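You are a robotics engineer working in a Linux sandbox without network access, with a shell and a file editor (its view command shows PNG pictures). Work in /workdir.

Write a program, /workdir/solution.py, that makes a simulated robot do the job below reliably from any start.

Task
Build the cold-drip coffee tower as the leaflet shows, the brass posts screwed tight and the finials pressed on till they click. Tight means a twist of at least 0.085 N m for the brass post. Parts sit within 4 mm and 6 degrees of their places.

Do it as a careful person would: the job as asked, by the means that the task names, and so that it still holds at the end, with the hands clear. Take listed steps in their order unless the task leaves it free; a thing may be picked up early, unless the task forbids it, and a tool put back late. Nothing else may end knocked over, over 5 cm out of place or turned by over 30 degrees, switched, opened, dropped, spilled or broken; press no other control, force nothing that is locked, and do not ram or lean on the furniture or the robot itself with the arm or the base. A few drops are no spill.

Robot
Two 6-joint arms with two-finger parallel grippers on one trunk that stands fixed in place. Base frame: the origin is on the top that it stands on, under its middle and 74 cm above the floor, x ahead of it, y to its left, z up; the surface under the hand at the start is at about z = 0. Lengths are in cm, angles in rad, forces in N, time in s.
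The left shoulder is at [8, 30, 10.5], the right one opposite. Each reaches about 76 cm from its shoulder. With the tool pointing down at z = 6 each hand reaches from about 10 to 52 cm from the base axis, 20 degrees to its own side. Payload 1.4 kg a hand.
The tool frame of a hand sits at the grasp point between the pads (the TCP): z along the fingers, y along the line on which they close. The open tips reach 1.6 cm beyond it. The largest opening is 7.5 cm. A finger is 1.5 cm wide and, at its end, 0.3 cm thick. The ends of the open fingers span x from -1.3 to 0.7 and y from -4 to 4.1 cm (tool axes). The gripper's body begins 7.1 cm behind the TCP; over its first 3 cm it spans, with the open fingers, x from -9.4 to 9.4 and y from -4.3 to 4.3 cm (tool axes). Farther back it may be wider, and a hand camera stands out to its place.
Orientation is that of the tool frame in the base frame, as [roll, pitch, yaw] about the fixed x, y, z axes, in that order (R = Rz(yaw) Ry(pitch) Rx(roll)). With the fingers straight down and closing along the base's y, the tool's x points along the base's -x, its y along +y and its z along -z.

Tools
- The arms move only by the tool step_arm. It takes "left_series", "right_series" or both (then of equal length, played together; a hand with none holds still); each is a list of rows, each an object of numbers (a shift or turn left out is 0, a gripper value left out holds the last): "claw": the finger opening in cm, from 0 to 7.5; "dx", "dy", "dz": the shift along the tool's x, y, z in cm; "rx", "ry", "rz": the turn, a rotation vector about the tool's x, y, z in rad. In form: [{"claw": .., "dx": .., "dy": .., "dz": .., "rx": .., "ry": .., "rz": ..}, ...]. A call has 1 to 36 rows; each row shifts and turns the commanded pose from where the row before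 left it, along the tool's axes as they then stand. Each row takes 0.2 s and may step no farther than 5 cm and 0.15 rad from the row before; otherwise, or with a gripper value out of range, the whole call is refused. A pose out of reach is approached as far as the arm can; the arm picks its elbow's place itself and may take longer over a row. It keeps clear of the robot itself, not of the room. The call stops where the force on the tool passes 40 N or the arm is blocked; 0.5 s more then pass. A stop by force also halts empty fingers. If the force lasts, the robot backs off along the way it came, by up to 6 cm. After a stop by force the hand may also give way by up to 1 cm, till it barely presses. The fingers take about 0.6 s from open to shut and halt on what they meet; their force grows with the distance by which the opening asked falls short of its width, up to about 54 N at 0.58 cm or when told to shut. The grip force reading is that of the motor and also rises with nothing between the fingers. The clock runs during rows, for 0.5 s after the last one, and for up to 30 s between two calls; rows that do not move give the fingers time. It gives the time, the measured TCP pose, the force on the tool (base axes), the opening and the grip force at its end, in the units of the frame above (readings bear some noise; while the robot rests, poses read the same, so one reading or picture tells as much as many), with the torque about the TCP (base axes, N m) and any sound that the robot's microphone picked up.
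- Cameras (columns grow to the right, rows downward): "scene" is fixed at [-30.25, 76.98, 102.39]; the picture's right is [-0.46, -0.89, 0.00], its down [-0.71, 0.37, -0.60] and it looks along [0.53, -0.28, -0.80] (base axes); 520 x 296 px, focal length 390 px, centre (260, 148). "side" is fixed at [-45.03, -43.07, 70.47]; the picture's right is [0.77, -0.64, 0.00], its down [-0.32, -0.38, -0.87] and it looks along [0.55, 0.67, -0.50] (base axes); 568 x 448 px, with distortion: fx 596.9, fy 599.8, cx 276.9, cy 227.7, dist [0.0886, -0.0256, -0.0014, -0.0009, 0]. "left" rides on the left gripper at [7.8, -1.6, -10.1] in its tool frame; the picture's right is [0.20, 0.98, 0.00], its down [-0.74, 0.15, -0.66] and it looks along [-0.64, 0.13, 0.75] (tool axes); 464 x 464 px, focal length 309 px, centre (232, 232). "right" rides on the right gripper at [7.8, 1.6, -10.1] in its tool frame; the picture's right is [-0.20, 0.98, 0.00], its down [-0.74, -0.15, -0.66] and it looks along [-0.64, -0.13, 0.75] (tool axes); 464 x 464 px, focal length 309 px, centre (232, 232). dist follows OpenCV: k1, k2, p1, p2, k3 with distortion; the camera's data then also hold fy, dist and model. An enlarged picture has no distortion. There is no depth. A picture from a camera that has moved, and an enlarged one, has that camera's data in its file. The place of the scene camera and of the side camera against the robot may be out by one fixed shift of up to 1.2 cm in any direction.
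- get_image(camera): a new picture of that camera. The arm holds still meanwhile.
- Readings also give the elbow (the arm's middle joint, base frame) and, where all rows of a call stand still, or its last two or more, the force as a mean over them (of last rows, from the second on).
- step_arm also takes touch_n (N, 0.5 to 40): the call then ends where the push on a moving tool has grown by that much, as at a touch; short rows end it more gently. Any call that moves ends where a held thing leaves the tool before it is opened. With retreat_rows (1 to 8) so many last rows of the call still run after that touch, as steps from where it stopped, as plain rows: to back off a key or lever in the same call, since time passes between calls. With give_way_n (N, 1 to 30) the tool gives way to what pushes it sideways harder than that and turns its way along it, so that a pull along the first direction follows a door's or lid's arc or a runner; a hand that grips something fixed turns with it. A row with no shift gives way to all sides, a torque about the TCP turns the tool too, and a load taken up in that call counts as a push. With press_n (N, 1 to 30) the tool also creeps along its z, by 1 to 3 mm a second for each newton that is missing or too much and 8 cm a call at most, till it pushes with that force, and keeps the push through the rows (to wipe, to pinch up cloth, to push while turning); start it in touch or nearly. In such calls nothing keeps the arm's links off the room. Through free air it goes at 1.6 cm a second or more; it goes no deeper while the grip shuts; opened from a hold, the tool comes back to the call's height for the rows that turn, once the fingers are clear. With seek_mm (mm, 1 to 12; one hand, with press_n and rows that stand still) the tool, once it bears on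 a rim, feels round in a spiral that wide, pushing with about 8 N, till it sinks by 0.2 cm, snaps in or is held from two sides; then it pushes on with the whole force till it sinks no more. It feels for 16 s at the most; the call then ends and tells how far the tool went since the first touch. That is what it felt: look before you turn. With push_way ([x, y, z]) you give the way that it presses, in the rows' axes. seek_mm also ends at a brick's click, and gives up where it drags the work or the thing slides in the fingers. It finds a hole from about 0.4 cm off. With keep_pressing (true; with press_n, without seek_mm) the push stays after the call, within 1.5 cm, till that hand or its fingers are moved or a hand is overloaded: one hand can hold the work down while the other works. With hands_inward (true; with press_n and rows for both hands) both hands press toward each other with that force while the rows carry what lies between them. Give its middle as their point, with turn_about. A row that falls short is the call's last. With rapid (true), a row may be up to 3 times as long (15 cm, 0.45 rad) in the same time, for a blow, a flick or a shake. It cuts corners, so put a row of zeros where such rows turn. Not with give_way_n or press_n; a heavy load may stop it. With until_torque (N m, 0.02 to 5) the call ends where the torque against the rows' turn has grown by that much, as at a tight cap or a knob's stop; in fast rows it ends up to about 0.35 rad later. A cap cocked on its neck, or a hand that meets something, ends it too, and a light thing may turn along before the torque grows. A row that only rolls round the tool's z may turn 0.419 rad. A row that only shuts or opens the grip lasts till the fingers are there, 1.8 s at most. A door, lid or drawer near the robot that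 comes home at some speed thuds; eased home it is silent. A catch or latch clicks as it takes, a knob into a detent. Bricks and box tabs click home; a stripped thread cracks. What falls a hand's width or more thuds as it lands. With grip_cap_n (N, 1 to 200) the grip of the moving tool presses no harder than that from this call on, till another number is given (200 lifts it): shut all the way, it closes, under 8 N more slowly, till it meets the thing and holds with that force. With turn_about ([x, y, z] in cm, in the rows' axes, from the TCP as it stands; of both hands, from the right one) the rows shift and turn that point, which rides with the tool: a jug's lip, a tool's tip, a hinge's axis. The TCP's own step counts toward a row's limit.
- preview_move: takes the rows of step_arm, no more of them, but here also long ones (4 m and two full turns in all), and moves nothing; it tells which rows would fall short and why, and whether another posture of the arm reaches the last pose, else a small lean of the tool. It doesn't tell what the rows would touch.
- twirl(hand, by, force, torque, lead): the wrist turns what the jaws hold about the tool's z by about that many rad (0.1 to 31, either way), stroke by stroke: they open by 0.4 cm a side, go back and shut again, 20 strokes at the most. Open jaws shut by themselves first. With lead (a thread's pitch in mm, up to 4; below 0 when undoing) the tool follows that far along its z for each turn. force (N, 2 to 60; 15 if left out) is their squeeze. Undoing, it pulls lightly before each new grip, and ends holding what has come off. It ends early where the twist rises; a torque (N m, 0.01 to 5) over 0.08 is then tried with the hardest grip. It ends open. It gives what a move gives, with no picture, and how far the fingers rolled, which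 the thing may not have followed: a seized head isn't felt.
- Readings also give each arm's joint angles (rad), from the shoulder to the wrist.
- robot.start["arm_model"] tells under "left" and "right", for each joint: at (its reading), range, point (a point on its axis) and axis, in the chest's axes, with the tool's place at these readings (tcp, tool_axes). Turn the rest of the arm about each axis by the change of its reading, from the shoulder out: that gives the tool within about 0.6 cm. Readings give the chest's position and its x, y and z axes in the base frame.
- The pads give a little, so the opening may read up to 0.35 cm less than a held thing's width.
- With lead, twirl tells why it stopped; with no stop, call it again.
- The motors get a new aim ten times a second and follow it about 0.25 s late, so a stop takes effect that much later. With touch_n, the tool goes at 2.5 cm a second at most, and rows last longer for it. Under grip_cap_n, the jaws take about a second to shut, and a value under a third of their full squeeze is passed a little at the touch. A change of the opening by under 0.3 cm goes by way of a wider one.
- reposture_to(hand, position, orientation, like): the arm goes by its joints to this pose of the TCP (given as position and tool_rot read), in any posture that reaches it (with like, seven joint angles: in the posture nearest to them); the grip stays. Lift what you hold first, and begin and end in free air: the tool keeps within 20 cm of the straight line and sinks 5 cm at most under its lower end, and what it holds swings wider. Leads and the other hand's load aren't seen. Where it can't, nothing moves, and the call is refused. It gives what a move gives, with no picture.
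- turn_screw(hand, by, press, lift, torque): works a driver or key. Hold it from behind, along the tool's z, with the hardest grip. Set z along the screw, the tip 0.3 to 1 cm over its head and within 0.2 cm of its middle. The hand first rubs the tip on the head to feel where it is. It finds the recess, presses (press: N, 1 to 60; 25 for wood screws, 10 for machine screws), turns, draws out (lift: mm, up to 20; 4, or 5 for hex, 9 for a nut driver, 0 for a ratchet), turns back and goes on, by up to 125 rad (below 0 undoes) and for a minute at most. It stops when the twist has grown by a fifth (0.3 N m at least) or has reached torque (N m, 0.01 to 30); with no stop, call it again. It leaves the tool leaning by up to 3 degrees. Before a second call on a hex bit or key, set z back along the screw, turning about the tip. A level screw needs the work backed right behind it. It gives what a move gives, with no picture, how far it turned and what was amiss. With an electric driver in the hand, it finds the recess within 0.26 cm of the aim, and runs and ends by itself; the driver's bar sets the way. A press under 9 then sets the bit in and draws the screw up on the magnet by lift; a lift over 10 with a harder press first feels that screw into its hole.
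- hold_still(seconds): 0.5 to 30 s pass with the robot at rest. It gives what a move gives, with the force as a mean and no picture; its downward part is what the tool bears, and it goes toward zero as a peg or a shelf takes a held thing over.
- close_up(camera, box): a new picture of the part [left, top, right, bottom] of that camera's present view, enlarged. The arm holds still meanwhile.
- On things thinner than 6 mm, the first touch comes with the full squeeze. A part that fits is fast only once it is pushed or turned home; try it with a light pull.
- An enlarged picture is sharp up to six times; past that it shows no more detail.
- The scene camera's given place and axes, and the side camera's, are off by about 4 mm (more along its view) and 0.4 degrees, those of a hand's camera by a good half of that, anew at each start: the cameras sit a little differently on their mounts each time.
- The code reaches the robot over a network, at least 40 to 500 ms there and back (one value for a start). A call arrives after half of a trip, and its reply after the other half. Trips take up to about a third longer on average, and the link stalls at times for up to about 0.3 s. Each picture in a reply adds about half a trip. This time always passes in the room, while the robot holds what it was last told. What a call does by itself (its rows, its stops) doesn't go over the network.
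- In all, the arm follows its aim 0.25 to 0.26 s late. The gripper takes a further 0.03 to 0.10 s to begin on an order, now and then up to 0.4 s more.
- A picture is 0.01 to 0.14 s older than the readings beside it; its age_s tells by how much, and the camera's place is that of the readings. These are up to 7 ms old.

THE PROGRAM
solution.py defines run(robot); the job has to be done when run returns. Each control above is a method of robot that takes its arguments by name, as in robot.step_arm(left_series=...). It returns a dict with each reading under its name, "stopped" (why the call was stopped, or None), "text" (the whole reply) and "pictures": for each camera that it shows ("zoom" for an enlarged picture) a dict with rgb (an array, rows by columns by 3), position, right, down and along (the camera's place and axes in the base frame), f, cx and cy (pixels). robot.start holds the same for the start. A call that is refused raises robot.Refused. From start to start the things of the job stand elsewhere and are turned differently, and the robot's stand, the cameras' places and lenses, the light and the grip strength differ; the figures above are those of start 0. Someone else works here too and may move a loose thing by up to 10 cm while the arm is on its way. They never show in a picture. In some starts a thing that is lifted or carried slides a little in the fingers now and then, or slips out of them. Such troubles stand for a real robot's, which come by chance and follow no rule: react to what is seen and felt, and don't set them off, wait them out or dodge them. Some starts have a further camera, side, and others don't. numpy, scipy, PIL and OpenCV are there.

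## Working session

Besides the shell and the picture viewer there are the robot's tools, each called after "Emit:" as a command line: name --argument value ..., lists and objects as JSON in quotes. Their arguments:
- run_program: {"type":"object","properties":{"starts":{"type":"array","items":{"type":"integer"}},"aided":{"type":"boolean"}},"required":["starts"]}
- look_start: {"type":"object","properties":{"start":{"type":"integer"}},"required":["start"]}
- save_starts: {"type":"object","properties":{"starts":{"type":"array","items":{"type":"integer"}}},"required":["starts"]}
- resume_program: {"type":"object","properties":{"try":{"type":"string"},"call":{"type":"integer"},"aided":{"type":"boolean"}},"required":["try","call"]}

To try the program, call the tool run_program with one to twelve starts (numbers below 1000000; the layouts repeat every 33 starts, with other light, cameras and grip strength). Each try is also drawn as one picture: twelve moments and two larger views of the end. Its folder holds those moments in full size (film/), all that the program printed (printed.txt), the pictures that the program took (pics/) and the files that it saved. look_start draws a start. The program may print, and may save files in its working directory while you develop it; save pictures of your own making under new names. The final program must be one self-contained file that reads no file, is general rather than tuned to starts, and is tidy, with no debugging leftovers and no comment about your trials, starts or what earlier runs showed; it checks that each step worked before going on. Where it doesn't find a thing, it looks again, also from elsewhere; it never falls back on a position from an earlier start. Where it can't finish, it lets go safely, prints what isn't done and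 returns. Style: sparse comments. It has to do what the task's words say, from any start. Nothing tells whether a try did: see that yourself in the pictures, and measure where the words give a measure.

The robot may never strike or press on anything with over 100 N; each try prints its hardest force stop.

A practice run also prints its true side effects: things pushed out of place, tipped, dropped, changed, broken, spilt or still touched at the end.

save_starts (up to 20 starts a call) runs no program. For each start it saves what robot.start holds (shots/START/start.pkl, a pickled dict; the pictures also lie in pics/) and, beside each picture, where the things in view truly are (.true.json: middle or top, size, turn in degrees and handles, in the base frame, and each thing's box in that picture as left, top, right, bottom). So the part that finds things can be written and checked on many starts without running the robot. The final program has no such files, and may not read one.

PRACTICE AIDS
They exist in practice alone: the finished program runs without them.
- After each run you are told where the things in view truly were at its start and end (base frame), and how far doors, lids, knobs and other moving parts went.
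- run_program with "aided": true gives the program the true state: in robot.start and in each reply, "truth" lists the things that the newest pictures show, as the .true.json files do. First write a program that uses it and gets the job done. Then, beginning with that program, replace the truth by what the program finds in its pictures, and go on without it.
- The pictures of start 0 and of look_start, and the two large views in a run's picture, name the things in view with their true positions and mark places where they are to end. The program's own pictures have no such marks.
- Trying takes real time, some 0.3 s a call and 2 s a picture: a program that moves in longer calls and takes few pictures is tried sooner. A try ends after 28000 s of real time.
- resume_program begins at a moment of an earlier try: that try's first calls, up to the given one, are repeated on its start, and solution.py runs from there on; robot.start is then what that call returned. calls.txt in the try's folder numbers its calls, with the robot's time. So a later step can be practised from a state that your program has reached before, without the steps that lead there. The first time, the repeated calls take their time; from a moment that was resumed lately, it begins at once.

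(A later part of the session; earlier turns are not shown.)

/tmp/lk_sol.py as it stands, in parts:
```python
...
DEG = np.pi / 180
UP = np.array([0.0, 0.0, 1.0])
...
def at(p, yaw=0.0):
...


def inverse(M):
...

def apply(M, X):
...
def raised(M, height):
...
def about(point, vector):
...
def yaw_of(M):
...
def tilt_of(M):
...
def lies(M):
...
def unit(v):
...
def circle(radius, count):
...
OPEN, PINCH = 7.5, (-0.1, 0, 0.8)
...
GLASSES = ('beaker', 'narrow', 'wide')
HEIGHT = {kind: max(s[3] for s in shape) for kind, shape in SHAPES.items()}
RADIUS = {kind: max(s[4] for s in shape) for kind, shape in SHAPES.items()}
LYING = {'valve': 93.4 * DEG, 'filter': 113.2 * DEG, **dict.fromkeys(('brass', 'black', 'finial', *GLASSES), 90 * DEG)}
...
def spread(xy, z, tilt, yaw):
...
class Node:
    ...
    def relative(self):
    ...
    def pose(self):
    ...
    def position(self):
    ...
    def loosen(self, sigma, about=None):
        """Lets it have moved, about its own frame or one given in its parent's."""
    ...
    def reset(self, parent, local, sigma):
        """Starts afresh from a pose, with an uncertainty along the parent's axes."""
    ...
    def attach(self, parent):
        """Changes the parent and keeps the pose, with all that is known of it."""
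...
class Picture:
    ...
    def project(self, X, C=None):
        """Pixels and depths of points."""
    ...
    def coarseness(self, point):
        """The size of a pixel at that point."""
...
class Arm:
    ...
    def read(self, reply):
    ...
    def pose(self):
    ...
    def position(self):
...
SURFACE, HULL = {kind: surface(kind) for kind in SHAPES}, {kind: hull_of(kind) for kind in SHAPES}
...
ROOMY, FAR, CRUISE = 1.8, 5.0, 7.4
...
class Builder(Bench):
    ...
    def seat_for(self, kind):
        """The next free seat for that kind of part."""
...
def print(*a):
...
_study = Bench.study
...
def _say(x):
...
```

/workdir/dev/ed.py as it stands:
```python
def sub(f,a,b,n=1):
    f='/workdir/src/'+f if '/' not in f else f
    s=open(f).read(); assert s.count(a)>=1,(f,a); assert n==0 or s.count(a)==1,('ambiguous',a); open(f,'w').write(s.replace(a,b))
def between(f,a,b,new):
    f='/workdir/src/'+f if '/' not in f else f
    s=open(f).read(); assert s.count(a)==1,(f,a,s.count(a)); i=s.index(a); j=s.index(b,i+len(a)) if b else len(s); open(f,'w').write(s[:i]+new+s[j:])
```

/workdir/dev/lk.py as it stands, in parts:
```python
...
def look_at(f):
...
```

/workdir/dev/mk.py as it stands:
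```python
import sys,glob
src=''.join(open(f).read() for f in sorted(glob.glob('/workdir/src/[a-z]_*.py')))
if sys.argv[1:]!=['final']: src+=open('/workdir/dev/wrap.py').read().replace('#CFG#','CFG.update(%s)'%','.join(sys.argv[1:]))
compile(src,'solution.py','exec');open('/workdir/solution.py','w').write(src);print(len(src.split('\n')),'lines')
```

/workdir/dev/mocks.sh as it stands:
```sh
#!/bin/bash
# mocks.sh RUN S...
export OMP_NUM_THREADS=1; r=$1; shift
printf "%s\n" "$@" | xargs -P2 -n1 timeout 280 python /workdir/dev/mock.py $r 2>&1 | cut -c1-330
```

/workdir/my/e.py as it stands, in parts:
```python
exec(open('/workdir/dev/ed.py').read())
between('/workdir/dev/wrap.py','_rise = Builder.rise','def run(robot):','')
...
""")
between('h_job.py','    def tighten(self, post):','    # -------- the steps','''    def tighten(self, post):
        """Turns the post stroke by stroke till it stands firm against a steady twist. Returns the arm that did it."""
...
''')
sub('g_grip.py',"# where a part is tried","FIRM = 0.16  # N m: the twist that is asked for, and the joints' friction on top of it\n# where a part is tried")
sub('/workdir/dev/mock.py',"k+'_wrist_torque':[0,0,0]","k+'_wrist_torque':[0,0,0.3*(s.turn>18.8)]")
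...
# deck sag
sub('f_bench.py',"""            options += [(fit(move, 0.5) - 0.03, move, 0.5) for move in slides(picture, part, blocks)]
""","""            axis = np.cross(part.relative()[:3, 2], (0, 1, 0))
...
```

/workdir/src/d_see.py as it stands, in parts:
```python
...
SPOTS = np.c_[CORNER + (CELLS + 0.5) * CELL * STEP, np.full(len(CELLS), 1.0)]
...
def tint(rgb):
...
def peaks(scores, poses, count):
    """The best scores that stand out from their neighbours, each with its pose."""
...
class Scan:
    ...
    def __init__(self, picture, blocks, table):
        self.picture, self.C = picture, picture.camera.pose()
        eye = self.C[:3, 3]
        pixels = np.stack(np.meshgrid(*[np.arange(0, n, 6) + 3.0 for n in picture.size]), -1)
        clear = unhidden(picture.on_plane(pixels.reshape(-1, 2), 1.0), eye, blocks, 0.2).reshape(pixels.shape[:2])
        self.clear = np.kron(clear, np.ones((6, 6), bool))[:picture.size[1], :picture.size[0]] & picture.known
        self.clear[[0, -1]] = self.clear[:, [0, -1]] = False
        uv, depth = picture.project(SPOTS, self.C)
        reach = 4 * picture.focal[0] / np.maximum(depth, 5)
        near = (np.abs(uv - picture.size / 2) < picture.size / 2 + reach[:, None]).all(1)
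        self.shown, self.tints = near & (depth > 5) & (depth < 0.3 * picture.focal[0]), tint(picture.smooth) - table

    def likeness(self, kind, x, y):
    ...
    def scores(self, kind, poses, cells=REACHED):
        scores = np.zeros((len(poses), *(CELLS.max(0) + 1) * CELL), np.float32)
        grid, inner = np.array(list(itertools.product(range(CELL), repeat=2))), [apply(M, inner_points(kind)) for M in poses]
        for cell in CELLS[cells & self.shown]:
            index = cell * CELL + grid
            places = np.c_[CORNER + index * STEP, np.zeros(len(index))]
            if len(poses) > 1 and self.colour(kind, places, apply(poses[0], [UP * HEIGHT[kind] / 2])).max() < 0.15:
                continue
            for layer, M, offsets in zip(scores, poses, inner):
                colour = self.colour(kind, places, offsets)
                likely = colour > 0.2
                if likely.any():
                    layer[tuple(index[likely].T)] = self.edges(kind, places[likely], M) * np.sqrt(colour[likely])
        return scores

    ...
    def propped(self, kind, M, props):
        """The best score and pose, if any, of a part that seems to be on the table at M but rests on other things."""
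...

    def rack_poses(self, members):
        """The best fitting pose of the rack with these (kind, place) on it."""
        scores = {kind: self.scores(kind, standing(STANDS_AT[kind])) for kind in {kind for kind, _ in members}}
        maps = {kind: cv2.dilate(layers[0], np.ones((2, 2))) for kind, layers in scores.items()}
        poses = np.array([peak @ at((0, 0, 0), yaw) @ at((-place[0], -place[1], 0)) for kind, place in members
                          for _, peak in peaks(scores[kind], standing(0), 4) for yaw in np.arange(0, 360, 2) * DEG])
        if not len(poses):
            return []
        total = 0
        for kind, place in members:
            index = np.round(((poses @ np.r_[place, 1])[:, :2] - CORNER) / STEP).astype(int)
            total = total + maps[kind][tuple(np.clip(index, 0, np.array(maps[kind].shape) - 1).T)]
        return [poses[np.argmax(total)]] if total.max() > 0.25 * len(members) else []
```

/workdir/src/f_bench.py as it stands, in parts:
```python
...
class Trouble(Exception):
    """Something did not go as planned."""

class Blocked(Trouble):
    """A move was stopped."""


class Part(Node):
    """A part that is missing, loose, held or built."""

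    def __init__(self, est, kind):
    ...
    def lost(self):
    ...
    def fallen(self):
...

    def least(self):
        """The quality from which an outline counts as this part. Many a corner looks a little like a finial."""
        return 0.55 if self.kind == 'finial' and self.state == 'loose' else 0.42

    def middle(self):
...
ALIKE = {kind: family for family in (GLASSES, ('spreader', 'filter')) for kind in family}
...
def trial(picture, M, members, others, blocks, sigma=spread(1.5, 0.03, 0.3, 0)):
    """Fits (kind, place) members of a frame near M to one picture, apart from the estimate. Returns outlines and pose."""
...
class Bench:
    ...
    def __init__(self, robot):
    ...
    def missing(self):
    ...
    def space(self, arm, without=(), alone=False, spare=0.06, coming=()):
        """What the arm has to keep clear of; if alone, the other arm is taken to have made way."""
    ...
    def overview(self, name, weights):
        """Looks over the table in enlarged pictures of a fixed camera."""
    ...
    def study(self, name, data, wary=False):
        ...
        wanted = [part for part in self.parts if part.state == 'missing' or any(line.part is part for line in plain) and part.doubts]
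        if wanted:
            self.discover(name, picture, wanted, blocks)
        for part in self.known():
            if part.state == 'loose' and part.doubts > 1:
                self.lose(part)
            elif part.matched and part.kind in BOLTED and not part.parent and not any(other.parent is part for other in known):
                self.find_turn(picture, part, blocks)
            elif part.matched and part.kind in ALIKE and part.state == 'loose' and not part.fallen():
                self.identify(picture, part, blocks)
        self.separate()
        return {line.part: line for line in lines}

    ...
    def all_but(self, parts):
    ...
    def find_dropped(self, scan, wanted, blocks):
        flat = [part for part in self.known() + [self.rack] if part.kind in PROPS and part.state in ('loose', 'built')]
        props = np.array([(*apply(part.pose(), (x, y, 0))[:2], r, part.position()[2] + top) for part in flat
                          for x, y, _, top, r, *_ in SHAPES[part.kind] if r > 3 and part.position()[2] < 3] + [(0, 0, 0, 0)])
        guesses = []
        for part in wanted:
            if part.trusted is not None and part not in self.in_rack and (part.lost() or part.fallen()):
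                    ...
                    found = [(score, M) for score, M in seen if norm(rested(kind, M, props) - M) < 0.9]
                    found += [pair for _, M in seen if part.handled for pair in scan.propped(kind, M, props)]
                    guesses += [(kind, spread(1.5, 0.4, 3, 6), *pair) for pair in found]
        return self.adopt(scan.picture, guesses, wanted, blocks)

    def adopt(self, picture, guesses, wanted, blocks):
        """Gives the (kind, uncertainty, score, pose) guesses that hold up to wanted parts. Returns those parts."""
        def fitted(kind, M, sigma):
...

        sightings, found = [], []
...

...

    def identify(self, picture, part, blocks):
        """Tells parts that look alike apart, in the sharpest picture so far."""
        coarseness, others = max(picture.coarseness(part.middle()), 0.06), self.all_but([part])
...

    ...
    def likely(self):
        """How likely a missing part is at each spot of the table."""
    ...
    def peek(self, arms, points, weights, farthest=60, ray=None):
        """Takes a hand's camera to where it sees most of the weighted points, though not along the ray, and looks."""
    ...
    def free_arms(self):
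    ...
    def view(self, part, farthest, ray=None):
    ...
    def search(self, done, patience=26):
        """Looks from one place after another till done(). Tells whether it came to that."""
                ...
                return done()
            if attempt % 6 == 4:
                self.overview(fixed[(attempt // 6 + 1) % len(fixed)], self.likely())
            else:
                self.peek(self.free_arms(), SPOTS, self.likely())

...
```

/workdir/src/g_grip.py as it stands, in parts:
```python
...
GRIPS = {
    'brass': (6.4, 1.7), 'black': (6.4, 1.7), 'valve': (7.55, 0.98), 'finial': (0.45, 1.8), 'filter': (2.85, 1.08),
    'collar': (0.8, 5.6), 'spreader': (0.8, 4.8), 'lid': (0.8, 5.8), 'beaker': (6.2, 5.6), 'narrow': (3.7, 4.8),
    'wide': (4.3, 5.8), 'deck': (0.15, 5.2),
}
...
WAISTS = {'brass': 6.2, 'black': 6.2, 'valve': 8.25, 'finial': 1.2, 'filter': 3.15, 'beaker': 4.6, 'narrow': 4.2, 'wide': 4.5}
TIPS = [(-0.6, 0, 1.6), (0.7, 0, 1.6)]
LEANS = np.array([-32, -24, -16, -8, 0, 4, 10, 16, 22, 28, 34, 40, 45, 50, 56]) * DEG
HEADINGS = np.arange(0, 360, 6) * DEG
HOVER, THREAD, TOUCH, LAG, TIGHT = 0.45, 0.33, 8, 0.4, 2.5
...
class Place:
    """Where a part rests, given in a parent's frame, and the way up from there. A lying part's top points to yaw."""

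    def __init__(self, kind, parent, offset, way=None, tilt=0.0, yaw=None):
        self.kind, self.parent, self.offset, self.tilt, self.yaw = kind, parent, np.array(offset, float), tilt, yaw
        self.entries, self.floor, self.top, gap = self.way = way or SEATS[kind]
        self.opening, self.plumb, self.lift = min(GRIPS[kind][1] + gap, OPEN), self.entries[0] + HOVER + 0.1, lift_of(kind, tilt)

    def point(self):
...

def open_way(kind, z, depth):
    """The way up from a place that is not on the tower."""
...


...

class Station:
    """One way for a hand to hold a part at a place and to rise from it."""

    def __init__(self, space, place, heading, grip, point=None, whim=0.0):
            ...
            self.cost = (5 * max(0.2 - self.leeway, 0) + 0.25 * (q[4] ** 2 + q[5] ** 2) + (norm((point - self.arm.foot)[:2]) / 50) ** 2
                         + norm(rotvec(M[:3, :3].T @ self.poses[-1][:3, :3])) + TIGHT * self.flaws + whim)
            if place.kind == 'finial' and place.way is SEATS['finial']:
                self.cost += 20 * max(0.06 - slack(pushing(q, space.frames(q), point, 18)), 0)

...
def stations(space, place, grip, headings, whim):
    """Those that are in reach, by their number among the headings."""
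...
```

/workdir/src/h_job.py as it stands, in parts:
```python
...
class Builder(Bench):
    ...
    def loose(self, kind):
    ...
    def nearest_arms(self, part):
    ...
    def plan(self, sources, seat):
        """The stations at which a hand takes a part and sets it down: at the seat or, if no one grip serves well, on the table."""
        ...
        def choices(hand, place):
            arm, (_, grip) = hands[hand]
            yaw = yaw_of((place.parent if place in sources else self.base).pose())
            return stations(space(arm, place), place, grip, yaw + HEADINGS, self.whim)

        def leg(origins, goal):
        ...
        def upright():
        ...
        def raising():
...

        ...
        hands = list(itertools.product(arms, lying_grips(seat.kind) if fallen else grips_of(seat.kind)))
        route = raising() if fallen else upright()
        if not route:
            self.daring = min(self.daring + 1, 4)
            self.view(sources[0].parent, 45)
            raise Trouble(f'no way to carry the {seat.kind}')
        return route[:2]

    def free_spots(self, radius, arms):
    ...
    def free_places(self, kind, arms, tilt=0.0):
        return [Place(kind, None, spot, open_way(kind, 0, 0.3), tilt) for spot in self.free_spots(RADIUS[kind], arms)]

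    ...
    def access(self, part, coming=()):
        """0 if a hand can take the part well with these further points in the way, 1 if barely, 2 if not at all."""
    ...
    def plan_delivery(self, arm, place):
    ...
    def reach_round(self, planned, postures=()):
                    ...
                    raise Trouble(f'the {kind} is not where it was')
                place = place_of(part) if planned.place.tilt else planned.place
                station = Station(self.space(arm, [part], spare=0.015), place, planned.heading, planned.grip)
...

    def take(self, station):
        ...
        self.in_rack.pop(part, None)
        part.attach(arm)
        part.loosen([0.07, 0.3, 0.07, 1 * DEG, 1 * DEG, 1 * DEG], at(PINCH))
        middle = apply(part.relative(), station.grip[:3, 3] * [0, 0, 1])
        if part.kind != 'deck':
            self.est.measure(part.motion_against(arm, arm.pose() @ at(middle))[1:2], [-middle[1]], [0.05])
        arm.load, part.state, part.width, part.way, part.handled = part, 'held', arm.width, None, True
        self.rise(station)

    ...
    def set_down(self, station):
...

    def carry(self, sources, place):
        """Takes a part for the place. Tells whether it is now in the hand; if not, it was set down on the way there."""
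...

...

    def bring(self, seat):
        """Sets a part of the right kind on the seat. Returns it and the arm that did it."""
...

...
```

```bash
cd /workdir && diff <(cat src_bak_034/*.py) <(cat src/*.py) | head -70; cat src/c_arm.py | sed -n 1,131p
```

```text
1116a1117,1125
>     def overlaps(self, kind, M):
>         """Tells whether a part of that kind at M would be in this one."""
>         gap, reach = apply(M, UP * HEIGHT[kind] / 2) - self.middle(), RADIUS[kind] + RADIUS[self.kind] - 0.5
>         if self.state != 'loose':
>             return self.state == 'built' and abs(HEIGHT[kind] - HEIGHT[self.kind]) < 1 and norm(gap) < 2
>         if lies(M) or self.fallen():
>             return lies(M) and self.fallen() and norm(gap) < reach
>         return norm(gap[:2]) < reach and abs(gap[2]) < (HEIGHT[kind] + HEIGHT[self.kind]) / 2 - 0.5
> 
1124,1131d1132
< def overlap(kind, M, other, N):
<     """Tells whether two parts, both upright or both lying, would be in one another."""
<     reach = RADIUS[kind] + RADIUS[other] - 0.5
<     if lies(M) or lies(N):
<         return lies(M) and lies(N) and norm(apply(M, UP * HEIGHT[kind] / 2) - apply(N, UP * HEIGHT[other] / 2)) < reach
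<     return norm((N - M)[:2, 3]) < reach and 0.5 - HEIGHT[other] < (N - M)[2, 3] < HEIGHT[kind] - 0.5
< 
< 
1420,1424c1421,1425
<         """Of two loose parts that seem to be in one another, drops the one that is less sure."""
<         loose = [part for part in self.parts if part.state == 'loose']
<         loose.sort(key=lambda part: (part.ray is None, part.matched, RADIUS[part.kind], part in self.in_rack))
<         for part, other in itertools.combinations(loose, 2):
<             if part.state == 'loose' and part not in self.in_rack and overlap(part.kind, part.pose(), other.kind, other.pose()):
---
>         """Of two parts that seem to be in one another, drops the one that is less sure."""
>         parts = [part for part in self.known() if part.state == 'built' or not part.way]
>         parts.sort(key=lambda part: (part.state == 'built', part.ray is None, part.matched, RADIUS[part.kind], part in self.in_rack))
>         for part, other in itertools.combinations(parts, 2):
>             if part.state == 'loose' and part not in self.in_rack and other.overlaps(part.kind, part.pose()):
1554c1555
<             taken = any(overlap(kind, M, part.kind, N) for part, N in self.all_but(wanted) if part.state == 'loose')
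---
>             taken = any(part.overlaps(kind, M) for part in self.known() if part not in wanted)


# ---------------------------------------------------------------- the robot

FRICTION = np.array([1.5, 2.2, 2.7, 8.8, 8.0, 8.7]) * 1e-3
STIFFNESS = np.array([300, 300, 450, 15, 17, 9]) * 100.0
BACKLASH = np.array([2.5e-3, 0, 0, 0, 0, 0])
SLOP = spread(0.045, 0.045, 0.13, 0.13)
# joint offsets, shift and tilt of the foot, and the bend of four joints under the hand's weight
ARM_MEAN = np.r_[np.zeros(10), -0.014, 2.4e-4, 0, 3e-4, 3e-4]
ARM_SIGMA = np.r_[0.012, 0.012, 0.02, 0.055, 0.035, 0.035, 2, 2, 2, 0.003, 0.005, 1e-4, 1e-4, 3e-4, 4e-4]


def levers(frames):
    return np.r_[-UP, np.cross(apply(frames[6], (-4.4, 0, -9)), -UP)] @ joint_twists(frames)


def pushing(q, frames, point, force):
    """The angles to ask for so that the soft joints, standing at q, push that point straight down with that force."""
    return q - force * np.r_[UP, np.cross(point, UP)] @ joint_twists(frames) / STIFFNESS


class Arm:
    """An arm: its readings, its command and the errors that lie between the readings and its true pose."""

    def __init__(self, est, side, reply):
        self.est, self.side, self.foot = est, side, foot_of(side)
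        self.block, self.slop = est.grow(ARM_SIGMA), est.grow(SLOP)
        self.q, self.play, self.load = joints_for(side, hand_pose((40, 29.7 * SIDES[side], 13), 0, 0)), 0.0, None
        self.refused = []  # postures at which the robot would not go on, for fear of meeting itself
        home = links(side, self.q)[6]
        est.measure((adjoint(at(-home[:3, 3])) @ self.jacobian())[:3], home[:3, 3] - self.position(), [0.2] * 3)
        self.read(reply)
        self.lose_command()

    def read(self, reply):
        side, s = self.side, SIDES[self.side]
        self.reading = frame(Rotation.from_euler('xyz', reply[side + '_tool_rot']).as_matrix(), reply[side + '_position'])
        a = reply[side + '_joint angles']
        q = np.array([-s * a[0], a[1], a[3] - np.pi / 2, a[4], s * (a[5] - np.pi / 2), -s * a[6]])
        other = joints_for(side, self.reading)
        if other is not None and norm(other - q) < 0.02:
            q = (q + other) / 2
        moved = norm(q - self.q)
        if moved > 1e-3:
            keep = 0.65 * np.exp(-moved / 0.5)
            self.est.fade(self.slop, keep, SLOP * np.sqrt(1 - keep ** 2))
        self.play = np.clip(self.play + (q - self.q)[0] / BACKLASH[0], -1, 1)
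        self.q, self.width = q, reply[side + '_width']
        self.force, self.torque = np.array(reply[side + '_contact_force']), np.array(reply[side + '_wrist_torque'])

    def errors(self, frames):
        """The true frame of the foot, and how far the joints stand from their readings."""
        x = self.est.x[self.block] + ARM_MEAN
        return at(x[6:9]) @ about(self.foot, (x[9], x[10], 0)), x[:6] + np.r_[0, x[11:], 0] * levers(frames)

    def frames(self):
        stand, offsets = self.errors(links(self.side, self.q))
        return [stand @ M for M in links(self.side, self.q + offsets - BACKLASH * self.play)]

    def slop_frame(self):
        x = self.est.x[self.slop]
        return frame(rot(x[3:]), x[:3])

    def pose(self):
        return self.frames()[6] @ self.slop_frame()

    def position(self):
        return self.pose()[:3, 3]

    def jacobian(self):
        frames, J = self.frames(), np.zeros((6, len(self.est.x)))
        twists = joint_twists(frames)
        J[:, self.block] = np.c_[twists, adjoint(at(self.foot))[:, :5], (twists * levers(frames))[:, 1:5]]
        J[:, self.slop] = adjoint(frames[6])
        return J

    def aim(self, M):
        """The readings at which the tool truly lies at M, or None."""
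        stand, offsets = self.errors(links(self.side, self.q))
        q = joints_for(self.side, inverse(stand) @ M @ inverse(self.slop_frame()))
        return None if q is None else q - self.errors(links(self.side, q))[1]

    def rows(self, path):
        """The rows that lead through these joint angles, with each joint led by its friction and backlash."""
        rows, way, play, last = [], np.zeros(6), self.play, self.q - BACKLASH * self.play
        for q in path:
            way = np.clip(way + (q - last) / 2e-3, -1, 1)
            play = np.clip(play + 2 * (q - last)[0] / BACKLASH[0], -1, 1)
            M, last = links(self.side, q + FRICTION * way + BACKLASH * play)[6], q
            D = inverse(self.command) @ M
            pieces = int(max(norm(D[:3, 3]) / 4.9, norm(rotvec(D[:3, :3])) / 0.147)) + 1
            for A, B in itertools.pairwise(between(self.command, M, u) for u in np.linspace(0, 1, pieces + 1)):
                D = inverse(A) @ B
                rows.append(dict(zip(('dx', 'dy', 'dz', 'rx', 'ry', 'rz'), map(float, np.r_[D[:3, 3], rotvec(D[:3, :3])]))))
            self.command = frame(rot(rotvec(M[:3, :3])), M[:3, 3])
        self.expected = links(self.side, last + BACKLASH * play)[6]
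        return rows

    def lose_command(self):
        """After a stop the command lies near the reading."""
        self.command, self.free_moves = self.reading, 0

    def learn_command(self):
        """A free move that ends off its aim tells where the command really lies."""
        self.free_moves = 1 if norm((self.reading - self.expected)[:3, 3]) > 1 else self.free_moves + 1
        self.command = between(self.command, self.reading @ inverse(self.expected) @ self.command, max(0.8 / self.free_moves, 0.2))

    def blocks(self):
        return arm_blocks(self.side, self.frames(), self.width)


def camera_pose(data):
    u, _, v = np.linalg.svd(np.array([data['right'], data['down'], data['along']]).T)
    return frame(u @ v, data['position'])


def stitched(tiles):
    """One picture from enlarged parts of the same view."""
    scale = [tiles[0]['f'] / tile['f'] for tile in tiles]
    corners = np.array([k * np.array([-t['cx'], -t['cy'], t['rgb'].shape[1] - t['cx'], t['rgb'].shape[0] - t['cy']])
                        for k, t in zip(scale, tiles)])
    low = corners[:, :2].min(0)
    size = tuple(int(n) for n in corners[:, 2:].max(0) - low)
    rgb, known = np.zeros((size[1], size[0], 3), np.uint8), np.zeros(size[::-1], bool)
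    for k, tile, corner in zip(scale, tiles, corners):
        A = np.c_[np.eye(2) * k, corner[:2] - low + (k - 1) / 2]
        covered = cv2.warpAffine(np.ones(tile['rgb'].shape[:2], np.uint8), A, size, flags=cv2.INTER_NEAREST) > 0
        rgb[covered] = cv2.warpAffine(np.ascontiguousarray(tile['rgb']), A, size, borderMode=cv2.BORDER_REPLICATE)[covered]
        known |= covered
    return dict(tiles[0], rgb=rgb, cx=-low[0], cy=-low[1], known=known)
```

```bash
cd /workdir && for f in data/0{22,23,26,27,29}/*/log.txt; do awk -v f=$f '/ > (take|set_down|put_aside)/{ph=$2; st=$0} /^   [0-9]+ t[0-9]+ step/{last=$0} /^##.*(slipped)/{if(ph=="set_down"){match(st,/at \[[^]]*\]/); a=substr(st,RSTART,RLENGTH); print f, a, "|", substr(last,1,230)}}' $f; done | cut -c6-300
```

```text
022/3/log.txt at [ 30.8 -31.2   0. ] |    431 t861 step l n24   [37.43, -18.65, 20.67] F [3.6, -5.1, 4.6] Tz 0.02 w 0.0 31.9 stopped in row 17 (left hand): the held thing left the tool; the commanded pose is now the measured one heard: thud, thud | stopped in row 17 (l
023/20/log.txt at [33.75 12.1  22.43] |    503 t918 step l n14   [22.43, 23.5, 30.7] F [0.2, -1.1, 1.9] Tz 0.09 w 0.0 45.3 stopped in row 10 (left hand): the held thing left the tool; the commanded pose is now the measured one heard: thud | stopped in row 10 (left hand)
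023/21/log.txt at [28.85 -3.21 12.65] |    495 t1121 step l n9   [28.79, -1.95, 26.36] F [-0.3, 1.1, -0.5] Tz 0.02 w 0.03 27.0 stopped in row 9 (left hand): the held thing left the tool; the commanded pose is now the measured one heard: thud | stopped in row 9 (left han
023/24/log.txt at [36.14 16.94 16.97] |    358 t728 step l n13   [27.04, 9.47, 26.26] F [0.7, -0.9, 2.0] Tz -0.03 w 0.02 43.6 stopped in row 9 (left hand): the held thing left the tool; the commanded pose is now the measured one heard: thud | stopped in row 9 (left hand
026/31/log.txt at [36.5  17.06  1.24] |    249 t609 step l n18   [33.73, 16.42, 22.86] F [1.0, 0.8, 0.2] Tz -0.03 w 0.0 1.3  
026/31/log.txt at [36.61 16.92 21.11] |    604 t1220 step l n16   [34.35, 22.71, 41.15] F [0.6, 0.7, 3.2] Tz -0.04 w 0.0 41.3 stopped in row 13 (left hand): the held thing left the tool; the commanded pose is now the measured one heard: thud | stopped in row 13 (left ha
027/36/log.txt at [33.77 -8.16 12.62] |    397 t908 step r n8   [32.73, -7.0, 27.76] F [-0.1, -0.4, 1.7] Tz -0.02 w 0.0 35.8 stopped in row 8 (right hand): the held thing left the tool; the commanded pose is now the measured one stopped in row 8 (right hand): the held t
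029/46/log.txt at [11.6 -7.2  0. ] |    572 t1052 step l n26   [21.66, 36.48, 19.83] F [0.8, 0.4, 1.8] Tz 0.0 w 0.0 45.9 stopped in row 10 (left hand): the held thing left the tool; the commanded pose is now the measured one heard: thud | stopped in row 10 (left hand
```

```bash
cd /workdir && cat > /tmp/e3.py <<'EOF'
exec(open('/workdir/dev/ed.py').read())
# B: awkward grips
sub('g_grip.py', """    def __init__(self, kind, parent, offset, way=None, tilt=0.0, yaw=None):
        self.kind, self.parent, self.offset, self.tilt, self.yaw = kind, parent, np.array(offset, float), tilt, yaw
""", """    def __init__(self, kind, parent, offset, way=None, tilt=0.0, yaw=None, manner=PLAIN):
        self.kind, self.parent, self.offset, self.tilt, self.yaw, self.manner = kind, parent, np.array(offset, float), tilt, yaw, manner
""")
sub('g_grip.py', """TIPS = [(-0.6""", """# how a part is taken: how far off its waist, at what skew, and how much wider than it the fingers open
PLAIN = (0.0, 0.0, 2.4)
TIPS = [(-0.6""")
between('g_grip.py', "def open_way(kind, z, depth):", "class Station:", '''def open_way(kind, z=0.0, depth=0.3, gap=PLAIN[2]):
    """The way up from a place that is not a seat."""
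    return [depth], 0, max(CRUISE + ROOMY - z, HEIGHT[kind] - GRIPS[kind][0] + ROOMY), gap


def place_of(part, manner=PLAIN):
    (shift, skew, gap), M = manner, part.pose()
    if lies(M):
        N = about(apply(M, UP * (WAISTS[part.kind] + shift)), UP * skew) @ M @ at(UP * shift)
        way, yaw = open_way(part.kind, gap=gap), np.arctan2(N[1, 2], N[0, 2])
        return Place(part.kind, part, apply(inverse(M), N[:3, 3]), way, tilt_of(M), yaw, manner)
    depth = 1.7 if RADIUS[part.kind] < 1 and M[2, 3] > 0.5 else 0.3
    return Place(part.kind, part, (0, 0, 0), part.way or open_way(part.kind, M[2, 3], depth, gap))


def awkward_places(part):
    """Further ways to take a part that is hemmed in or lies across the arm's reach."""
    shifts = (0, -2.5, 1.7) if part.fallen() and part.kind in ('brass', 'black') else (0,)
    skews = [] if not part.fallen() or part.kind in GLASSES else [20] if HEIGHT[part.kind] < 5 else [20, 40]
    manners = [(0, 1.0), (0, PLAIN[2])] + [(side * skew * DEG, 0.8 + skew / 10) for skew in skews for side in (1, -1)]
    return [place_of(part, (shift, *manner)) for shift in shifts for manner in manners]


''')
sub('g_grip.py', """ + TIGHT * self.flaws + whim)
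""", """ + TIGHT * self.flaws + whim
                         + np.abs(place.manner) @ (0.2, 2, 0))
""")
sub('h_job.py', "open_way(kind, 0, 0.3)", "open_way(kind)", 0)
sub('h_job.py', """            arm, (_, grip) = hands[hand]
            yaw = yaw_of((place.parent if place in sources else self.base).pose())
            return stations(space(arm, place), place, grip, yaw + HEADINGS, self.whim)
""", """            arm, (lean, grip) = hands[hand]
            yaw = yaw_of((place.parent if place in sources else self.base).pose())
            return {} if place.manner[1] and lean < 0 else stations(space(arm, place), place, grip, yaw + HEADINGS, self.whim)
""")
sub('h_job.py', """        route = raising() if fallen else upright()
        if not route:
            self.daring = min(self.daring + 1, 4)
            self.view(sources[0].parent, 45)
            raise Trouble(f'no way to carry the {seat.kind}')
        return route[:2]
""", """        return raising() if fallen else upright()
""")
sub('h_job.py', "place = place_of(part) if planned.place.tilt else planned.place", "place = place_of(part, planned.place.manner) if planned.place.tilt else planned.place")
sub('h_job.py', """        part.attach(arm)
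        part.loosen([0.07, 0.3, 0.07, 1 * DEG, 1 * DEG, 1 * DEG], at(PINCH))
""", """        part.attach(arm)
        axis = part.relative()[:3, 2]
        skew = np.arcsin(abs(axis[1])) * (abs(axis[1]) > 0.1)  # the pads square it up
        part.local = about(np.array(PINCH), skew * unit(np.cross(axis, axis * [1, 0, 1]))) @ part.local
        part.loosen([0.07 + skew, 0.3, 0.07, *[1 * DEG + 0.2 * skew] * 3], at(PINCH))
""")
between('h_job.py', "    def carry(self, sources, place):", "    def bring(self, seat):", '''    def carry(self, parts, place):
        """Takes one of the parts for the place. Tells whether it is now in the hand; if not, it was set down on the way there."""
        route = self.plan([place_of(part) for part in parts], place)
        if not route and self.daring:
            route = self.plan([source for part in parts for source in awkward_places(part)], place)
        if not route:
            self.daring = min(self.daring + 1, 4)
            self.view(parts[0], 45)
            raise Stuck(f'no way to carry the {place.kind}')
        start, end = route[:2]
        self.take(start)
        if end.place.parent:
            return True
        self.set_down(self.plan_delivery(start.arm, end.place) or end)
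        return False

    def move_off(self, part, arm):
        for place in self.free_places(part.kind, [arm])[:1]:
            self.carry([part], place)

    def clear_behind(self, seat):
        """Brings parts forward that could not be reached well once the seat is filled."""
        coming = [seat.point() + SURFACE[seat.kind]]
        for part in self.parts:
            if part.movable() and 0 < self.access(part, coming) > self.access(part):
                self.move_off(part, self.nearest_arms(self.base)[0])

    def clear_round(self, part):
        """Carries off one of the things that stand nearest to a part."""
        tree = KDTree(apply(part.pose(), SURFACE[part.kind]))
        gaps = {other: tree.query(apply(other.pose(), SURFACE[other.kind]))[0].min() for other in self.parts if other.movable()}
        near = sorted((other for other, gap in gaps.items() if other is not part and gap < 9), key=gaps.get)
        for other in near[self.setbacks % 2:][:1]:
            self.move_off(other, self.nearest_arms(other)[0])

    def fetch(self, seat):
        """Gets a part for the seat into a hand that can set it there."""
        for _ in range(5):
            self.search(lambda: not any(part.lost() and part.kind == seat.kind for part in self.parts), 10)
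            if not self.search(lambda: self.loose(seat.kind)):
                self.setbacks += 4
                raise Trouble(f'the {seat.kind} is not found')
            parts = self.loose(seat.kind)
            groups = [[part] for part in parts if part.fallen()] + [[part for part in parts if not part.fallen()]]
            groups = [group for group in groups if group]
            parts = [part for part in parts if part.way] or groups[self.setbacks // 4 % len(groups)]
            try:
                if self.carry(parts, seat):
                    return
            except Stuck:
                if self.daring > 2 and len(groups) == 1:
                    self.clear_round(parts[0])
                raise
        raise Trouble(f'no way to carry the {seat.kind}')

''')
sub('f_bench.py', '''class Blocked(Trouble):
    """A move was stopped."""
''', '''class Blocked(Trouble):
    """A move was stopped."""


class Stuck(Trouble):
    """No grip serves to carry a part."""
''')
sub('f_bench.py', """    def least(self):
""", """    def movable(self):
        return self.state == 'loose' and self.kind != 'valve' and not self.way and not self.fallen()

    def least(self):
""")
# C: ends
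sub('f_bench.py', """            elif part.matched and part.kind in ALIKE and part.state == 'loose' and not part.fallen():
""", """            elif part.matched and part.fallen():
                self.find_ends(picture, part, blocks)
            elif part.matched and part.kind in ALIKE and part.state == 'loose':
""")
sub('f_bench.py', """    def identify(self, picture, part, blocks):
""", '''    def find_ends(self, picture, part, blocks):
        """Turns a lying part end for end if it fits the picture better so."""
        def fitted(N):
            lines, N = trial(picture, N, [(part.kind, (0, 0, 0))], self.all_but([part]), blocks, sigma)
            return sum(line.quality for line in lines if len(line.uv) > 0.7 * line.whole), N

        M, sigma = part.pose(), spread(1, 0.3, 2, 3)
        if LYING.get(part.kind) == 90 * DEG and picture.coarseness(part.middle()) < 0.16 and (present := fitted(M)[0]):
            half_turn = np.pi * unit(UP - M[2, 2] * M[:3, 2])
            turned = [fitted(about(apply(M, UP * HEIGHT[part.kind] * share), half_turn) @ M) for share in (0.39, 0.5, 0.61)]
            quality, N = max(turned, key=lambda pair: pair[0])
            if quality > present + 0.06:
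                part.reset(None, N, sigma)

    def identify(self, picture, part, blocks):
''')
EOF
python /tmp/e3.py && grep -n "Blocked" src/*.py | head; grep -n "carry(" src/*.py dev/*.py | head -20
```

```text
src/f_bench.py:9:class Blocked(Trouble):
src/f_bench.py:181:            raise Blocked(f'a move was refused: {refusal}') from refusal
src/f_bench.py:200:                raise Blocked(f'the {arm.side} arm was stopped: {reply["stopped"] or "out of reach"}')
src/h_job.py:427:    def carry(self, parts, place):
src/h_job.py:445:            self.carry([part], place)
src/h_job.py:474:                if self.carry(parts, seat):
```

```bash
cd /workdir && cat > /tmp/e4.py <<'EOF'
exec(open('/workdir/dev/ed.py').read())
sub('f_bench.py', '''class Blocked(Trouble):
    """A move was stopped."""


''', '')
sub('f_bench.py', "raise Blocked(", "raise Trouble(", 0)
sub('d_see.py', """        uv, depth = picture.project(SPOTS, self.C)
        reach = 4 * picture.focal[0] / np.maximum(depth, 5)
        near = (np.abs(uv - picture.size / 2) < picture.size / 2 + reach[:, None]).all(1)
        self.shown, self.tints = near & (depth > 5) & (depth < 0.3 * picture.focal[0]), tint(picture.smooth) - table
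""", """        self.tints = tint(picture.smooth) - table

    def shown(self, z):
        (uv, depth), half, focal = self.picture.project(SPOTS + UP * z, self.C), self.picture.size / 2, self.picture.focal[0]
        return (np.abs(uv - half) < half + 4 * focal / np.maximum(depth[:, None], 5)).all(1) & (depth > 5) & (depth < 0.3 * focal)
""")
sub('d_see.py', "CELLS[cells & self.shown]", "CELLS[cells & self.shown(poses[0][2, 3])]")
sub('f_bench.py', """                    found += [pair for _, M in seen if part.handled for pair in scan.propped(kind, M, props)]
""", """                    found += [pair for _, M in seen if part.handled for pair in scan.propped(kind, M, props)]
                    found += [pair for top in self.ledges(part) for pair in scan.on_deck(kind, poses, top)]
""")
sub('f_bench.py', """    def adopt(self, picture, guesses, wanted, blocks):
""", '''    def ledges(self, part):
        """The top of the tower's highest deck, if the part may have fallen on it."""
        tops = [deck.position() + UP for deck in self.parts if deck.kind == 'deck' and deck.state == 'built']
        return sorted((top for top in tops if part.handled and norm((top - part.middle())[:2]) < 15), key=lambda top: -top[2])[:1]

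    def adopt(self, picture, guesses, wanted, blocks):
''')
sub('d_see.py', """    def rack_poses(self, members):
""", '''    def on_deck(self, kind, poses, top):
        """The best scores and poses of a part on the deck whose top is there."""
        poses = [raised(M, top[2]) for M in poses]
        seen = peaks(self.scores(kind, poses, norm((SPOTS - top)[:, :2], axis=1) < 10), poses, 4)
        return [(score, M) for score, M in seen if norm((apply(M, UP * HEIGHT[kind] / 2) - top)[:2]) < 7]

    def rack_poses(self, members):
''')
sub('f_bench.py', """            if attempt % 6 == 4:
                self.overview(fixed[(attempt // 6 + 1) % len(fixed)], self.likely())
""", """            tops = [top for part in self.missing() for top in self.ledges(part)]
            if attempt % 6 == 4:
                self.overview(fixed[(attempt // 6 + 1) % len(fixed)], self.likely())
            elif tops and attempt % 3 == 0:
                self.peek(self.free_arms(), tops[0] + np.c_[circle(5, 12), np.ones(12)], self.rng.random(12) ** 3, 50)
""")
EOF
python /tmp/e4.py && cat > /tmp/t1.py <<'EOF'
exec(open('/workdir/dev/lk.py').read())
import time
for S in (113,138,200,204,209):
    f=sorted(glob.glob(f'/workdir/data/034/{S}/looks/*.pkl'))[-1]
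    b,name,data=look_at(f)
    _study(b,name,data)
    L=[p for p in b.parts if p.kind=='brass' and p.state!='built']
    print(S,[(p.state,p.position().round(1),round(tilt_of(p.pose())/DEG),p.pose()[:3,2].round(2)) for p in L],[ (t['centre'],t['tilt']) for t in b.robot.truth or [] if t['name']=='brass post'])
    p=L[0]
    if p.state=='loose':
        b.setbacks=1;b.daring=1;t0=time.process_time()
        seat=b.seat_for('brass')
        r=b.plan(awkward_places(p),seat)
        print('   ',r and [_say(s) for s in r], r and r[0].place.manner,'cpu %.1f'%(time.process_time()-t0))
EOF
OMP_NUM_THREADS=1 python /tmp/t1.py
```

```text
113 [('loose', array([46.1, 16.7,  2.4]), 99, array([-0.1 , -0.98, -0.16]))] []
    ['St(r brass h64 lean-48 cost10.0 at [48.41 18.6   2.76]) tilt99', 'St(r brass h-42 lean-48 cost1.3 at [21.2  2.4  0. ])'] (-2.5, -0.3490658503988659, 2.8) cpu 0.9
138 [('loose', array([24.5, 50.5,  1.6]), 90, array([0.5 , 0.86, 0.01]))] []
    ['St(l brass h20 lean90 cost10.9 at [22.69 55.23  1.63]) tilt90', 'St(l brass h0 lean90 cost3.6 at [10.5  -7.2   0.84]) tilt90'] (1.7, -0.6981317007977318, 4.8) cpu 2.2
200 [('loose', array([51.4,  1. ,  0.8]), 90, array([ 0.08, -1.  ,  0.  ]))] []
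    ['St(r brass h75 lean-40 cost5.4 at [53.66 -0.92  0.84]) tilt90', 'St(r brass h-35 lean-40 cost1.1 at [21.2  2.4  0. ])'] (1.7, -0.3490658503988659, 2.8) cpu 0.7
204 [('missing', array([34. , 41.7,  2.4]), 0, array([ 0., -0.,  1.]))] []
209 [('missing', array([33.7, -8.2,  2.4]), 0, array([0., 0., 1.]))] []
```

```bash
cd /workdir && export OMP_NUM_THREADS=1 && bash dev/mocks.sh 033 108 111 && python dev/mk.py calls=700 pics=260 cpu=500 until=3 drops=1 "kinds=['brass']" "real=(0.6,0.25,0.15)"
```

```text
108 left [] calls 673 t 927.3 cpu 49 takes 19 []
111 left [] calls 691 t 951.1 cpu 53 takes 20 []
2665 lines
```

Emit:
run_program --starts '[113,138,200,204,209]' --aided true

```text
start 113: the program ran to its end; ended at 529 s after 224 calls; force stops 0; side effects: none; picture: runs/035_start113/film.png
truly, at the start (base frame, cm): tall glass beaker middle [42.3, -1.9, 3.7], turned 118.0 degrees; beaker collar middle [13.6, -9.6, 0.9], turned -100.0 degrees; narrow coffee glass middle [11.4, 6.4, 3.3], turned 170.0 degrees; stemmed steel filter middle [51.1, -13.6, 1.9], turned 55.0 degrees; steel drip spreader middle [33.7, -18.2, 0.9], turned 115.0 degrees; wide water glass middle [51.9, 5.6, 3.6], turned 35.0 degrees; wooden water lid middle [32.3, -1.6, 0.9], turned -33.0 degrees; brass drip valve middle [20.4, 51.3, 5.8], turned -75.0 degrees; round deck middle [41.2, 38.8, 1.9], turned -96.0 degrees; round deck middle [43.0, 55.7, 1.9], turned -96.0 degrees; black post middle [22.2, 33.6, 6.3], turned -75.0 degrees; black post middle [20.8, 38.9, 6.3], turned -75.0 degrees; black post middle [19.4, 44.3, 6.3], turned -75.0 degrees; brass post middle [27.6, 35.1, 6.7], turned -75.0 degrees; brass finial middle [48.0, 15.5, 1.1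], turned 44.0 degrees; brass post middle [26.2, 40.4, 6.7], turned -75.0 degrees
truly, at the end (base frame, cm): tall glass beaker middle [42.3, -1.9, 3.7], turned 118.0 degrees; beaker collar middle [13.6, -9.6, 0.9], turned -100.0 degrees; narrow coffee glass middle [11.4, 6.4, 3.3], turned 170.0 degrees; stemmed steel filter middle [51.1, -13.6, 1.9], turned 55.0 degrees; steel drip spreader middle [33.7, -18.2, 0.9], turned 115.0 degrees; wide water glass middle [51.9, 5.6, 3.6], turned 35.0 degrees; wooden water lid middle [32.3, -1.6, 0.9], turned -33.0 degrees; round deck middle [41.2, 38.8, 1.9], turned -96.0 degrees; round deck middle [43.0, 55.7, 1.9], turned -96.0 degrees; black post middle [22.2, 33.6, 6.3], turned -75.0 degrees; black post middle [20.8, 38.9, 6.3], turned -75.0 degrees; black post middle [19.4, 44.3, 6.3], turned -75.0 degrees; brass post middle [33.7, 21.8, 8.3], turned -125.0 degrees; brass finial middle [48.0, 15.5, 1.1], turned 44.0 degrees; brass post middle [41.9, 17.1, 8.3], turned -92.0 degrees; brass finial middle [19.1, 25.1, 1.1], turned 81.0 degrees
steps 3 calls 220 pics 41 cpu 42

start 138: the program ran to its end; ended at 985 s after 356 calls; force stops 0; side effects: none; picture: runs/035_start138/film.png
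truly, at the start (base frame, cm): tall glass beaker middle [33.3, 17.9, 3.7], turned -138.0 degrees; beaker collar middle [14.3, 50.8, 0.9], turned 3.0 degrees; narrow coffee glass middle [54.5, 38.1, 3.3], turned 77.0 degrees; stemmed steel filter middle [15.5, 37.8, 1.9], turned -165.0 degrees; steel drip spreader middle [50.3, 27.4, 0.9], turned 29.0 degrees; wide water glass middle [18.9, 6.7, 3.6], turned -24.0 degrees; wooden water lid middle [30.5, 6.5, 0.9], turned 154.0 degrees; brass drip valve middle [26.2, 71.5, 5.8], turned -89.0 degrees; round deck middle [42.3, 54.5, 1.9], turned -89.0 degrees; round deck middle [41.9, 71.5, 1.9], turned -89.0 degrees; black post middle [23.7, 54.0, 6.3], turned -89.0 degrees; black post middle [23.6, 59.5, 6.3], turned -89.0 degrees; black post middle [23.5, 65.0, 6.3], turned -89.0 degrees; brass post middle [29.3, 54.1, 6.7], turned -89.0 degrees; brass finial middle [13.0, 43.7, 1.1], turned -156.0 degrees; brass post middle [29.2, 59.6, 6.7], turned -89.0 degrees
truly, at the end (base frame, cm): tall glass beaker middle [33.3, 17.9, 3.7], turned -138.0 degrees; beaker collar middle [16.8, -7.1, 0.9], turned -166.0 degrees; narrow coffee glass middle [54.5, 38.1, 3.3], turned 77.0 degrees; stemmed steel filter middle [15.5, 37.8, 1.9], turned -165.0 degrees; steel drip spreader middle [50.3, 27.4, 0.9], turned 29.0 degrees; wide water glass middle [18.9, 6.7, 3.6], turned -24.0 degrees; wooden water lid middle [30.5, 6.5, 0.9], turned 154.0 degrees; brass drip valve middle [26.4, 71.5, 5.8], turned -88.0 degrees; round deck middle [42.3, 54.5, 1.9], turned -89.0 degrees; round deck middle [41.9, 71.5, 1.9], turned -89.0 degrees; black post middle [30.6, 45.7, 0.9], turned -86.0 degrees; black post middle [1.6, 60.2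, 5.5], turned 23.0 degrees; black post middle [23.9, 65.0, 6.3], turned -88.0 degrees; brass post middle [41.9, 37.0, 8.3], turned -102.0 degrees; brass finial middle [13.0, 43.7, 1.1], turned -156.0 degrees; brass post middle [33.7, 32.3, 8.3], turned 174.0 degrees
steps 3 calls 352 pics 80 cpu 135

start 200: the program ran to its end; ended at 653 s after 260 calls; force stops 0; side effects: none; picture: runs/035_start200/film.png
truly, at the start (base frame, cm): tall glass beaker middle [37.2, -18.2, 3.7], turned -142.0 degrees; beaker collar middle [15.4, -5.8, 0.9], turned 48.0 degrees; narrow coffee glass middle [49.2, 4.5, 3.3], turned -88.0 degrees; stemmed steel filter middle [29.6, -4.6, 1.9], turned -157.0 degrees; steel drip spreader middle [15.9, -17.6, 0.9], turned -69.0 degrees; wide water glass middle [11.9, 10.7, 3.6], turned 12.0 degrees; wooden water lid middle [49.8, -16.3, 0.9], turned -142.0 degrees; brass drip valve middle [25.5, 49.9, 5.8], turned -91.0 degrees; round deck middle [40.1, 39.5, 1.9], turned -93.0 degrees; round deck middle [41.1, 56.5, 1.9], turned -93.0 degrees; black post middle [22.4, 32.5, 6.3], turned -91.0 degrees; black post middle [22.5, 38.0, 6.3], turned -91.0 degrees; black post middle [22.6, 43.5, 6.3], turned -91.0 degrees; brass post middle [28.0, 32.4, 6.7], turned -91.0 degrees; brass finial middle [21.7, 26.1, 1.1], turned -1.0 degrees; brass post middle [28.1, 37.9, 6.7], turned -91.0 degrees
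truly, at the end (base frame, cm): tall glass beaker middle [37.2, -18.2, 3.7], turned -142.0 degrees; beaker collar middle [15.4, -5.8, 0.9], turned 48.0 degrees; narrow coffee glass middle [49.2, 4.5, 3.3], turned -88.0 degrees; stemmed steel filter middle [29.6, -4.6, 1.9], turned -157.0 degrees; steel drip spreader middle [15.9, -17.6, 0.9], turned -69.0 degrees; wide water glass middle [11.9, 10.7, 3.6], turned 12.0 degrees; wooden water lid middle [49.8, -16.3, 0.9], turned -142.0 degrees; round deck middle [40.1, 39.5, 1.9], turned -93.0 degrees; round deck middle [41.1, 56.5, 1.9], turned -93.0 degrees; black post middle [22.4, 32.5, 6.3], turned -91.0 degrees; black post middle [22.5, 38.0, 6.3], turned -91.0 degrees; black post middle [22.6, 43.5, 6.3], turned -91.0 degrees; brass post middle [33.7, 12.3, 8.3], turned -120.0 degrees; brass finial middle [21.7, 26.1, 1.1], turned -1.0 degrees; brass post middle [33.7, 21.8, 8.3], turned -137.0 degrees; brass finial middle [49.5, 18.1, 1.1], turned -120.0 degrees
steps 3 calls 256 pics 55 cpu 45

start 204: the program ran to its end; ended at 765 s after 314 calls; force stops 0; side effects: none; picture: runs/035_start204/film.png
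truly, at the start (base frame, cm): tall glass beaker middle [33.3, 17.9, 3.7], turned -138.0 degrees; beaker collar middle [14.3, 50.8, 0.9], turned 3.0 degrees; narrow coffee glass middle [54.5, 38.1, 3.3], turned 77.0 degrees; stemmed steel filter middle [15.5, 37.8, 1.9], turned -165.0 degrees; steel drip spreader middle [50.3, 27.4, 0.9], turned 29.0 degrees; wide water glass middle [18.9, 6.7, 3.6], turned -24.0 degrees; wooden water lid middle [30.5, 6.5, 0.9], turned 154.0 degrees; brass drip valve middle [26.2, 71.5, 5.8], turned -89.0 degrees; round deck middle [42.3, 54.5, 1.9], turned -89.0 degrees; round deck middle [41.9, 71.5, 1.9], turned -89.0 degrees; black post middle [23.7, 54.0, 6.3], turned -89.0 degrees; black post middle [23.6, 59.5, 6.3], turned -89.0 degrees; black post middle [23.5, 65.0, 6.3], turned -89.0 degrees; brass post middle [29.3, 54.1, 6.7], turned -89.0 degrees; brass finial middle [13.0, 43.7, 1.1], turned -156.0 degrees; brass post middle [29.2, 59.6, 6.7], turned -89.0 degrees
truly, at the end (base frame, cm): tall glass beaker middle [33.3, 17.9, 3.7], turned -138.0 degrees; beaker collar middle [14.3, 50.8, 0.9], turned 3.0 degrees; narrow coffee glass middle [54.5, 38.1, 3.3], turned 77.0 degrees; stemmed steel filter middle [15.5, 37.8, 1.9], turned -165.0 degrees; steel drip spreader middle [50.3, 27.4, 0.9], turned 29.0 degrees; wide water glass middle [18.9, 6.7, 3.6], turned -24.0 degrees; wooden water lid middle [30.5, 6.5, 0.9], turned 154.0 degrees; brass drip valve middle [26.2, 71.5, 5.8], turned -89.0 degrees; round deck middle [42.7, 54.5, 1.9], turned -90.0 degrees; round deck middle [42.3, 71.7, 1.9], turned -89.0 degrees; black post middle [23.7, 54.0, 6.3], turned -89.0 degrees; black post middle [23.6, 59.5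, 6.3], turned -89.0 degrees; black post middle [23.5, 65.0, 6.3], turned -89.0 degrees; brass post middle [33.6, 32.2, 8.3], turned 176.0 degrees; brass finial middle [13.0, 43.7, 1.1], turned -156.0 degrees; brass post middle [42.0, 36.9, 8.3], turned -127.0 degrees
steps 3 calls 310 pics 64 cpu 63

start 209: the program ran to its end; ended at 656 s after 264 calls; force stops 0; side effects: none; picture: runs/035_start209/film.png
truly, at the start (base frame, cm): tall glass beaker middle [51.8, -18.8, 3.7], turned -167.0 degrees; beaker collar middle [19.3, -30.4, 0.9], turned -146.0 degrees; narrow coffee glass middle [59.3, -32.7, 3.3], turned 110.0 degrees; stemmed steel filter middle [47.7, -34.7, 1.9], turned 3.0 degrees; steel drip spreader middle [18.7, -52.3, 0.9], turned 94.0 degrees; wide water glass middle [15.5, -9.6, 3.6], turned 142.0 degrees; wooden water lid middle [39.5, -32.3, 0.9], turned 153.0 degrees; brass drip valve middle [29.5, 19.0, 5.8], turned -97.0 degrees; round deck middle [43.7, 6.0, 1.9], turned -90.0 degrees; round deck middle [43.7, 23.0, 1.9], turned -90.0 degrees; black post middle [24.4, 2.0, 6.3], turned -97.0 degrees; black post middle [25.1, 7.4, 6.3], turned -97.0 degrees; black post middle [25.8, 12.9, 6.3], turned -97.0 degrees; brass post middle [30.0, 1.3, 6.7], turned -97.0 degrees; brass finial middle [26.7, -39.9, 1.1], turned 39.0 degrees; brass post middle [30.7, 6.7, 6.7], turned -97.0 degrees
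truly, at the end (base frame, cm): tall glass beaker middle [51.8, -18.8, 3.7], turned -167.0 degrees; beaker collar middle [19.3, -30.4, 0.9], turned -146.0 degrees; narrow coffee glass middle [59.3, -32.7, 3.3], turned 110.0 degrees; stemmed steel filter middle [47.7, -34.7, 1.9], turned 3.0 degrees; steel drip spreader middle [18.7, -52.3, 0.9], turned 94.0 degrees; wide water glass middle [15.5, -9.6, 3.6], turned 142.0 degrees; wooden water lid middle [39.5, -32.3, 0.9], turned 153.0 degrees; brass drip valve middle [29.5, 19.0, 5.8], turned -97.0 degrees; round deck middle [43.7, 6.0, 1.9], turned -90.0 degrees; round deck middle [43.7, 23.0, 1.9], turned -90.0 degrees; black post middle [24.5, 2.0, 6.3], turned -95.0 degrees; black post middle [19.2, 6.9, 1.2], turned -81.0 degrees; black post middle [25.8, 12.9, 6.3], turned -97.0 degrees; brass post middle [42.0, -13.0, 8.3], turned -137.0 degrees; brass finial middle [26.7, -39.9, 1.1], turned 39.0 degrees; brass post middle [33.7, -8.2, 8.3], turned -120.0 degrees
steps 3 calls 260 pics 56 cpu 69
```

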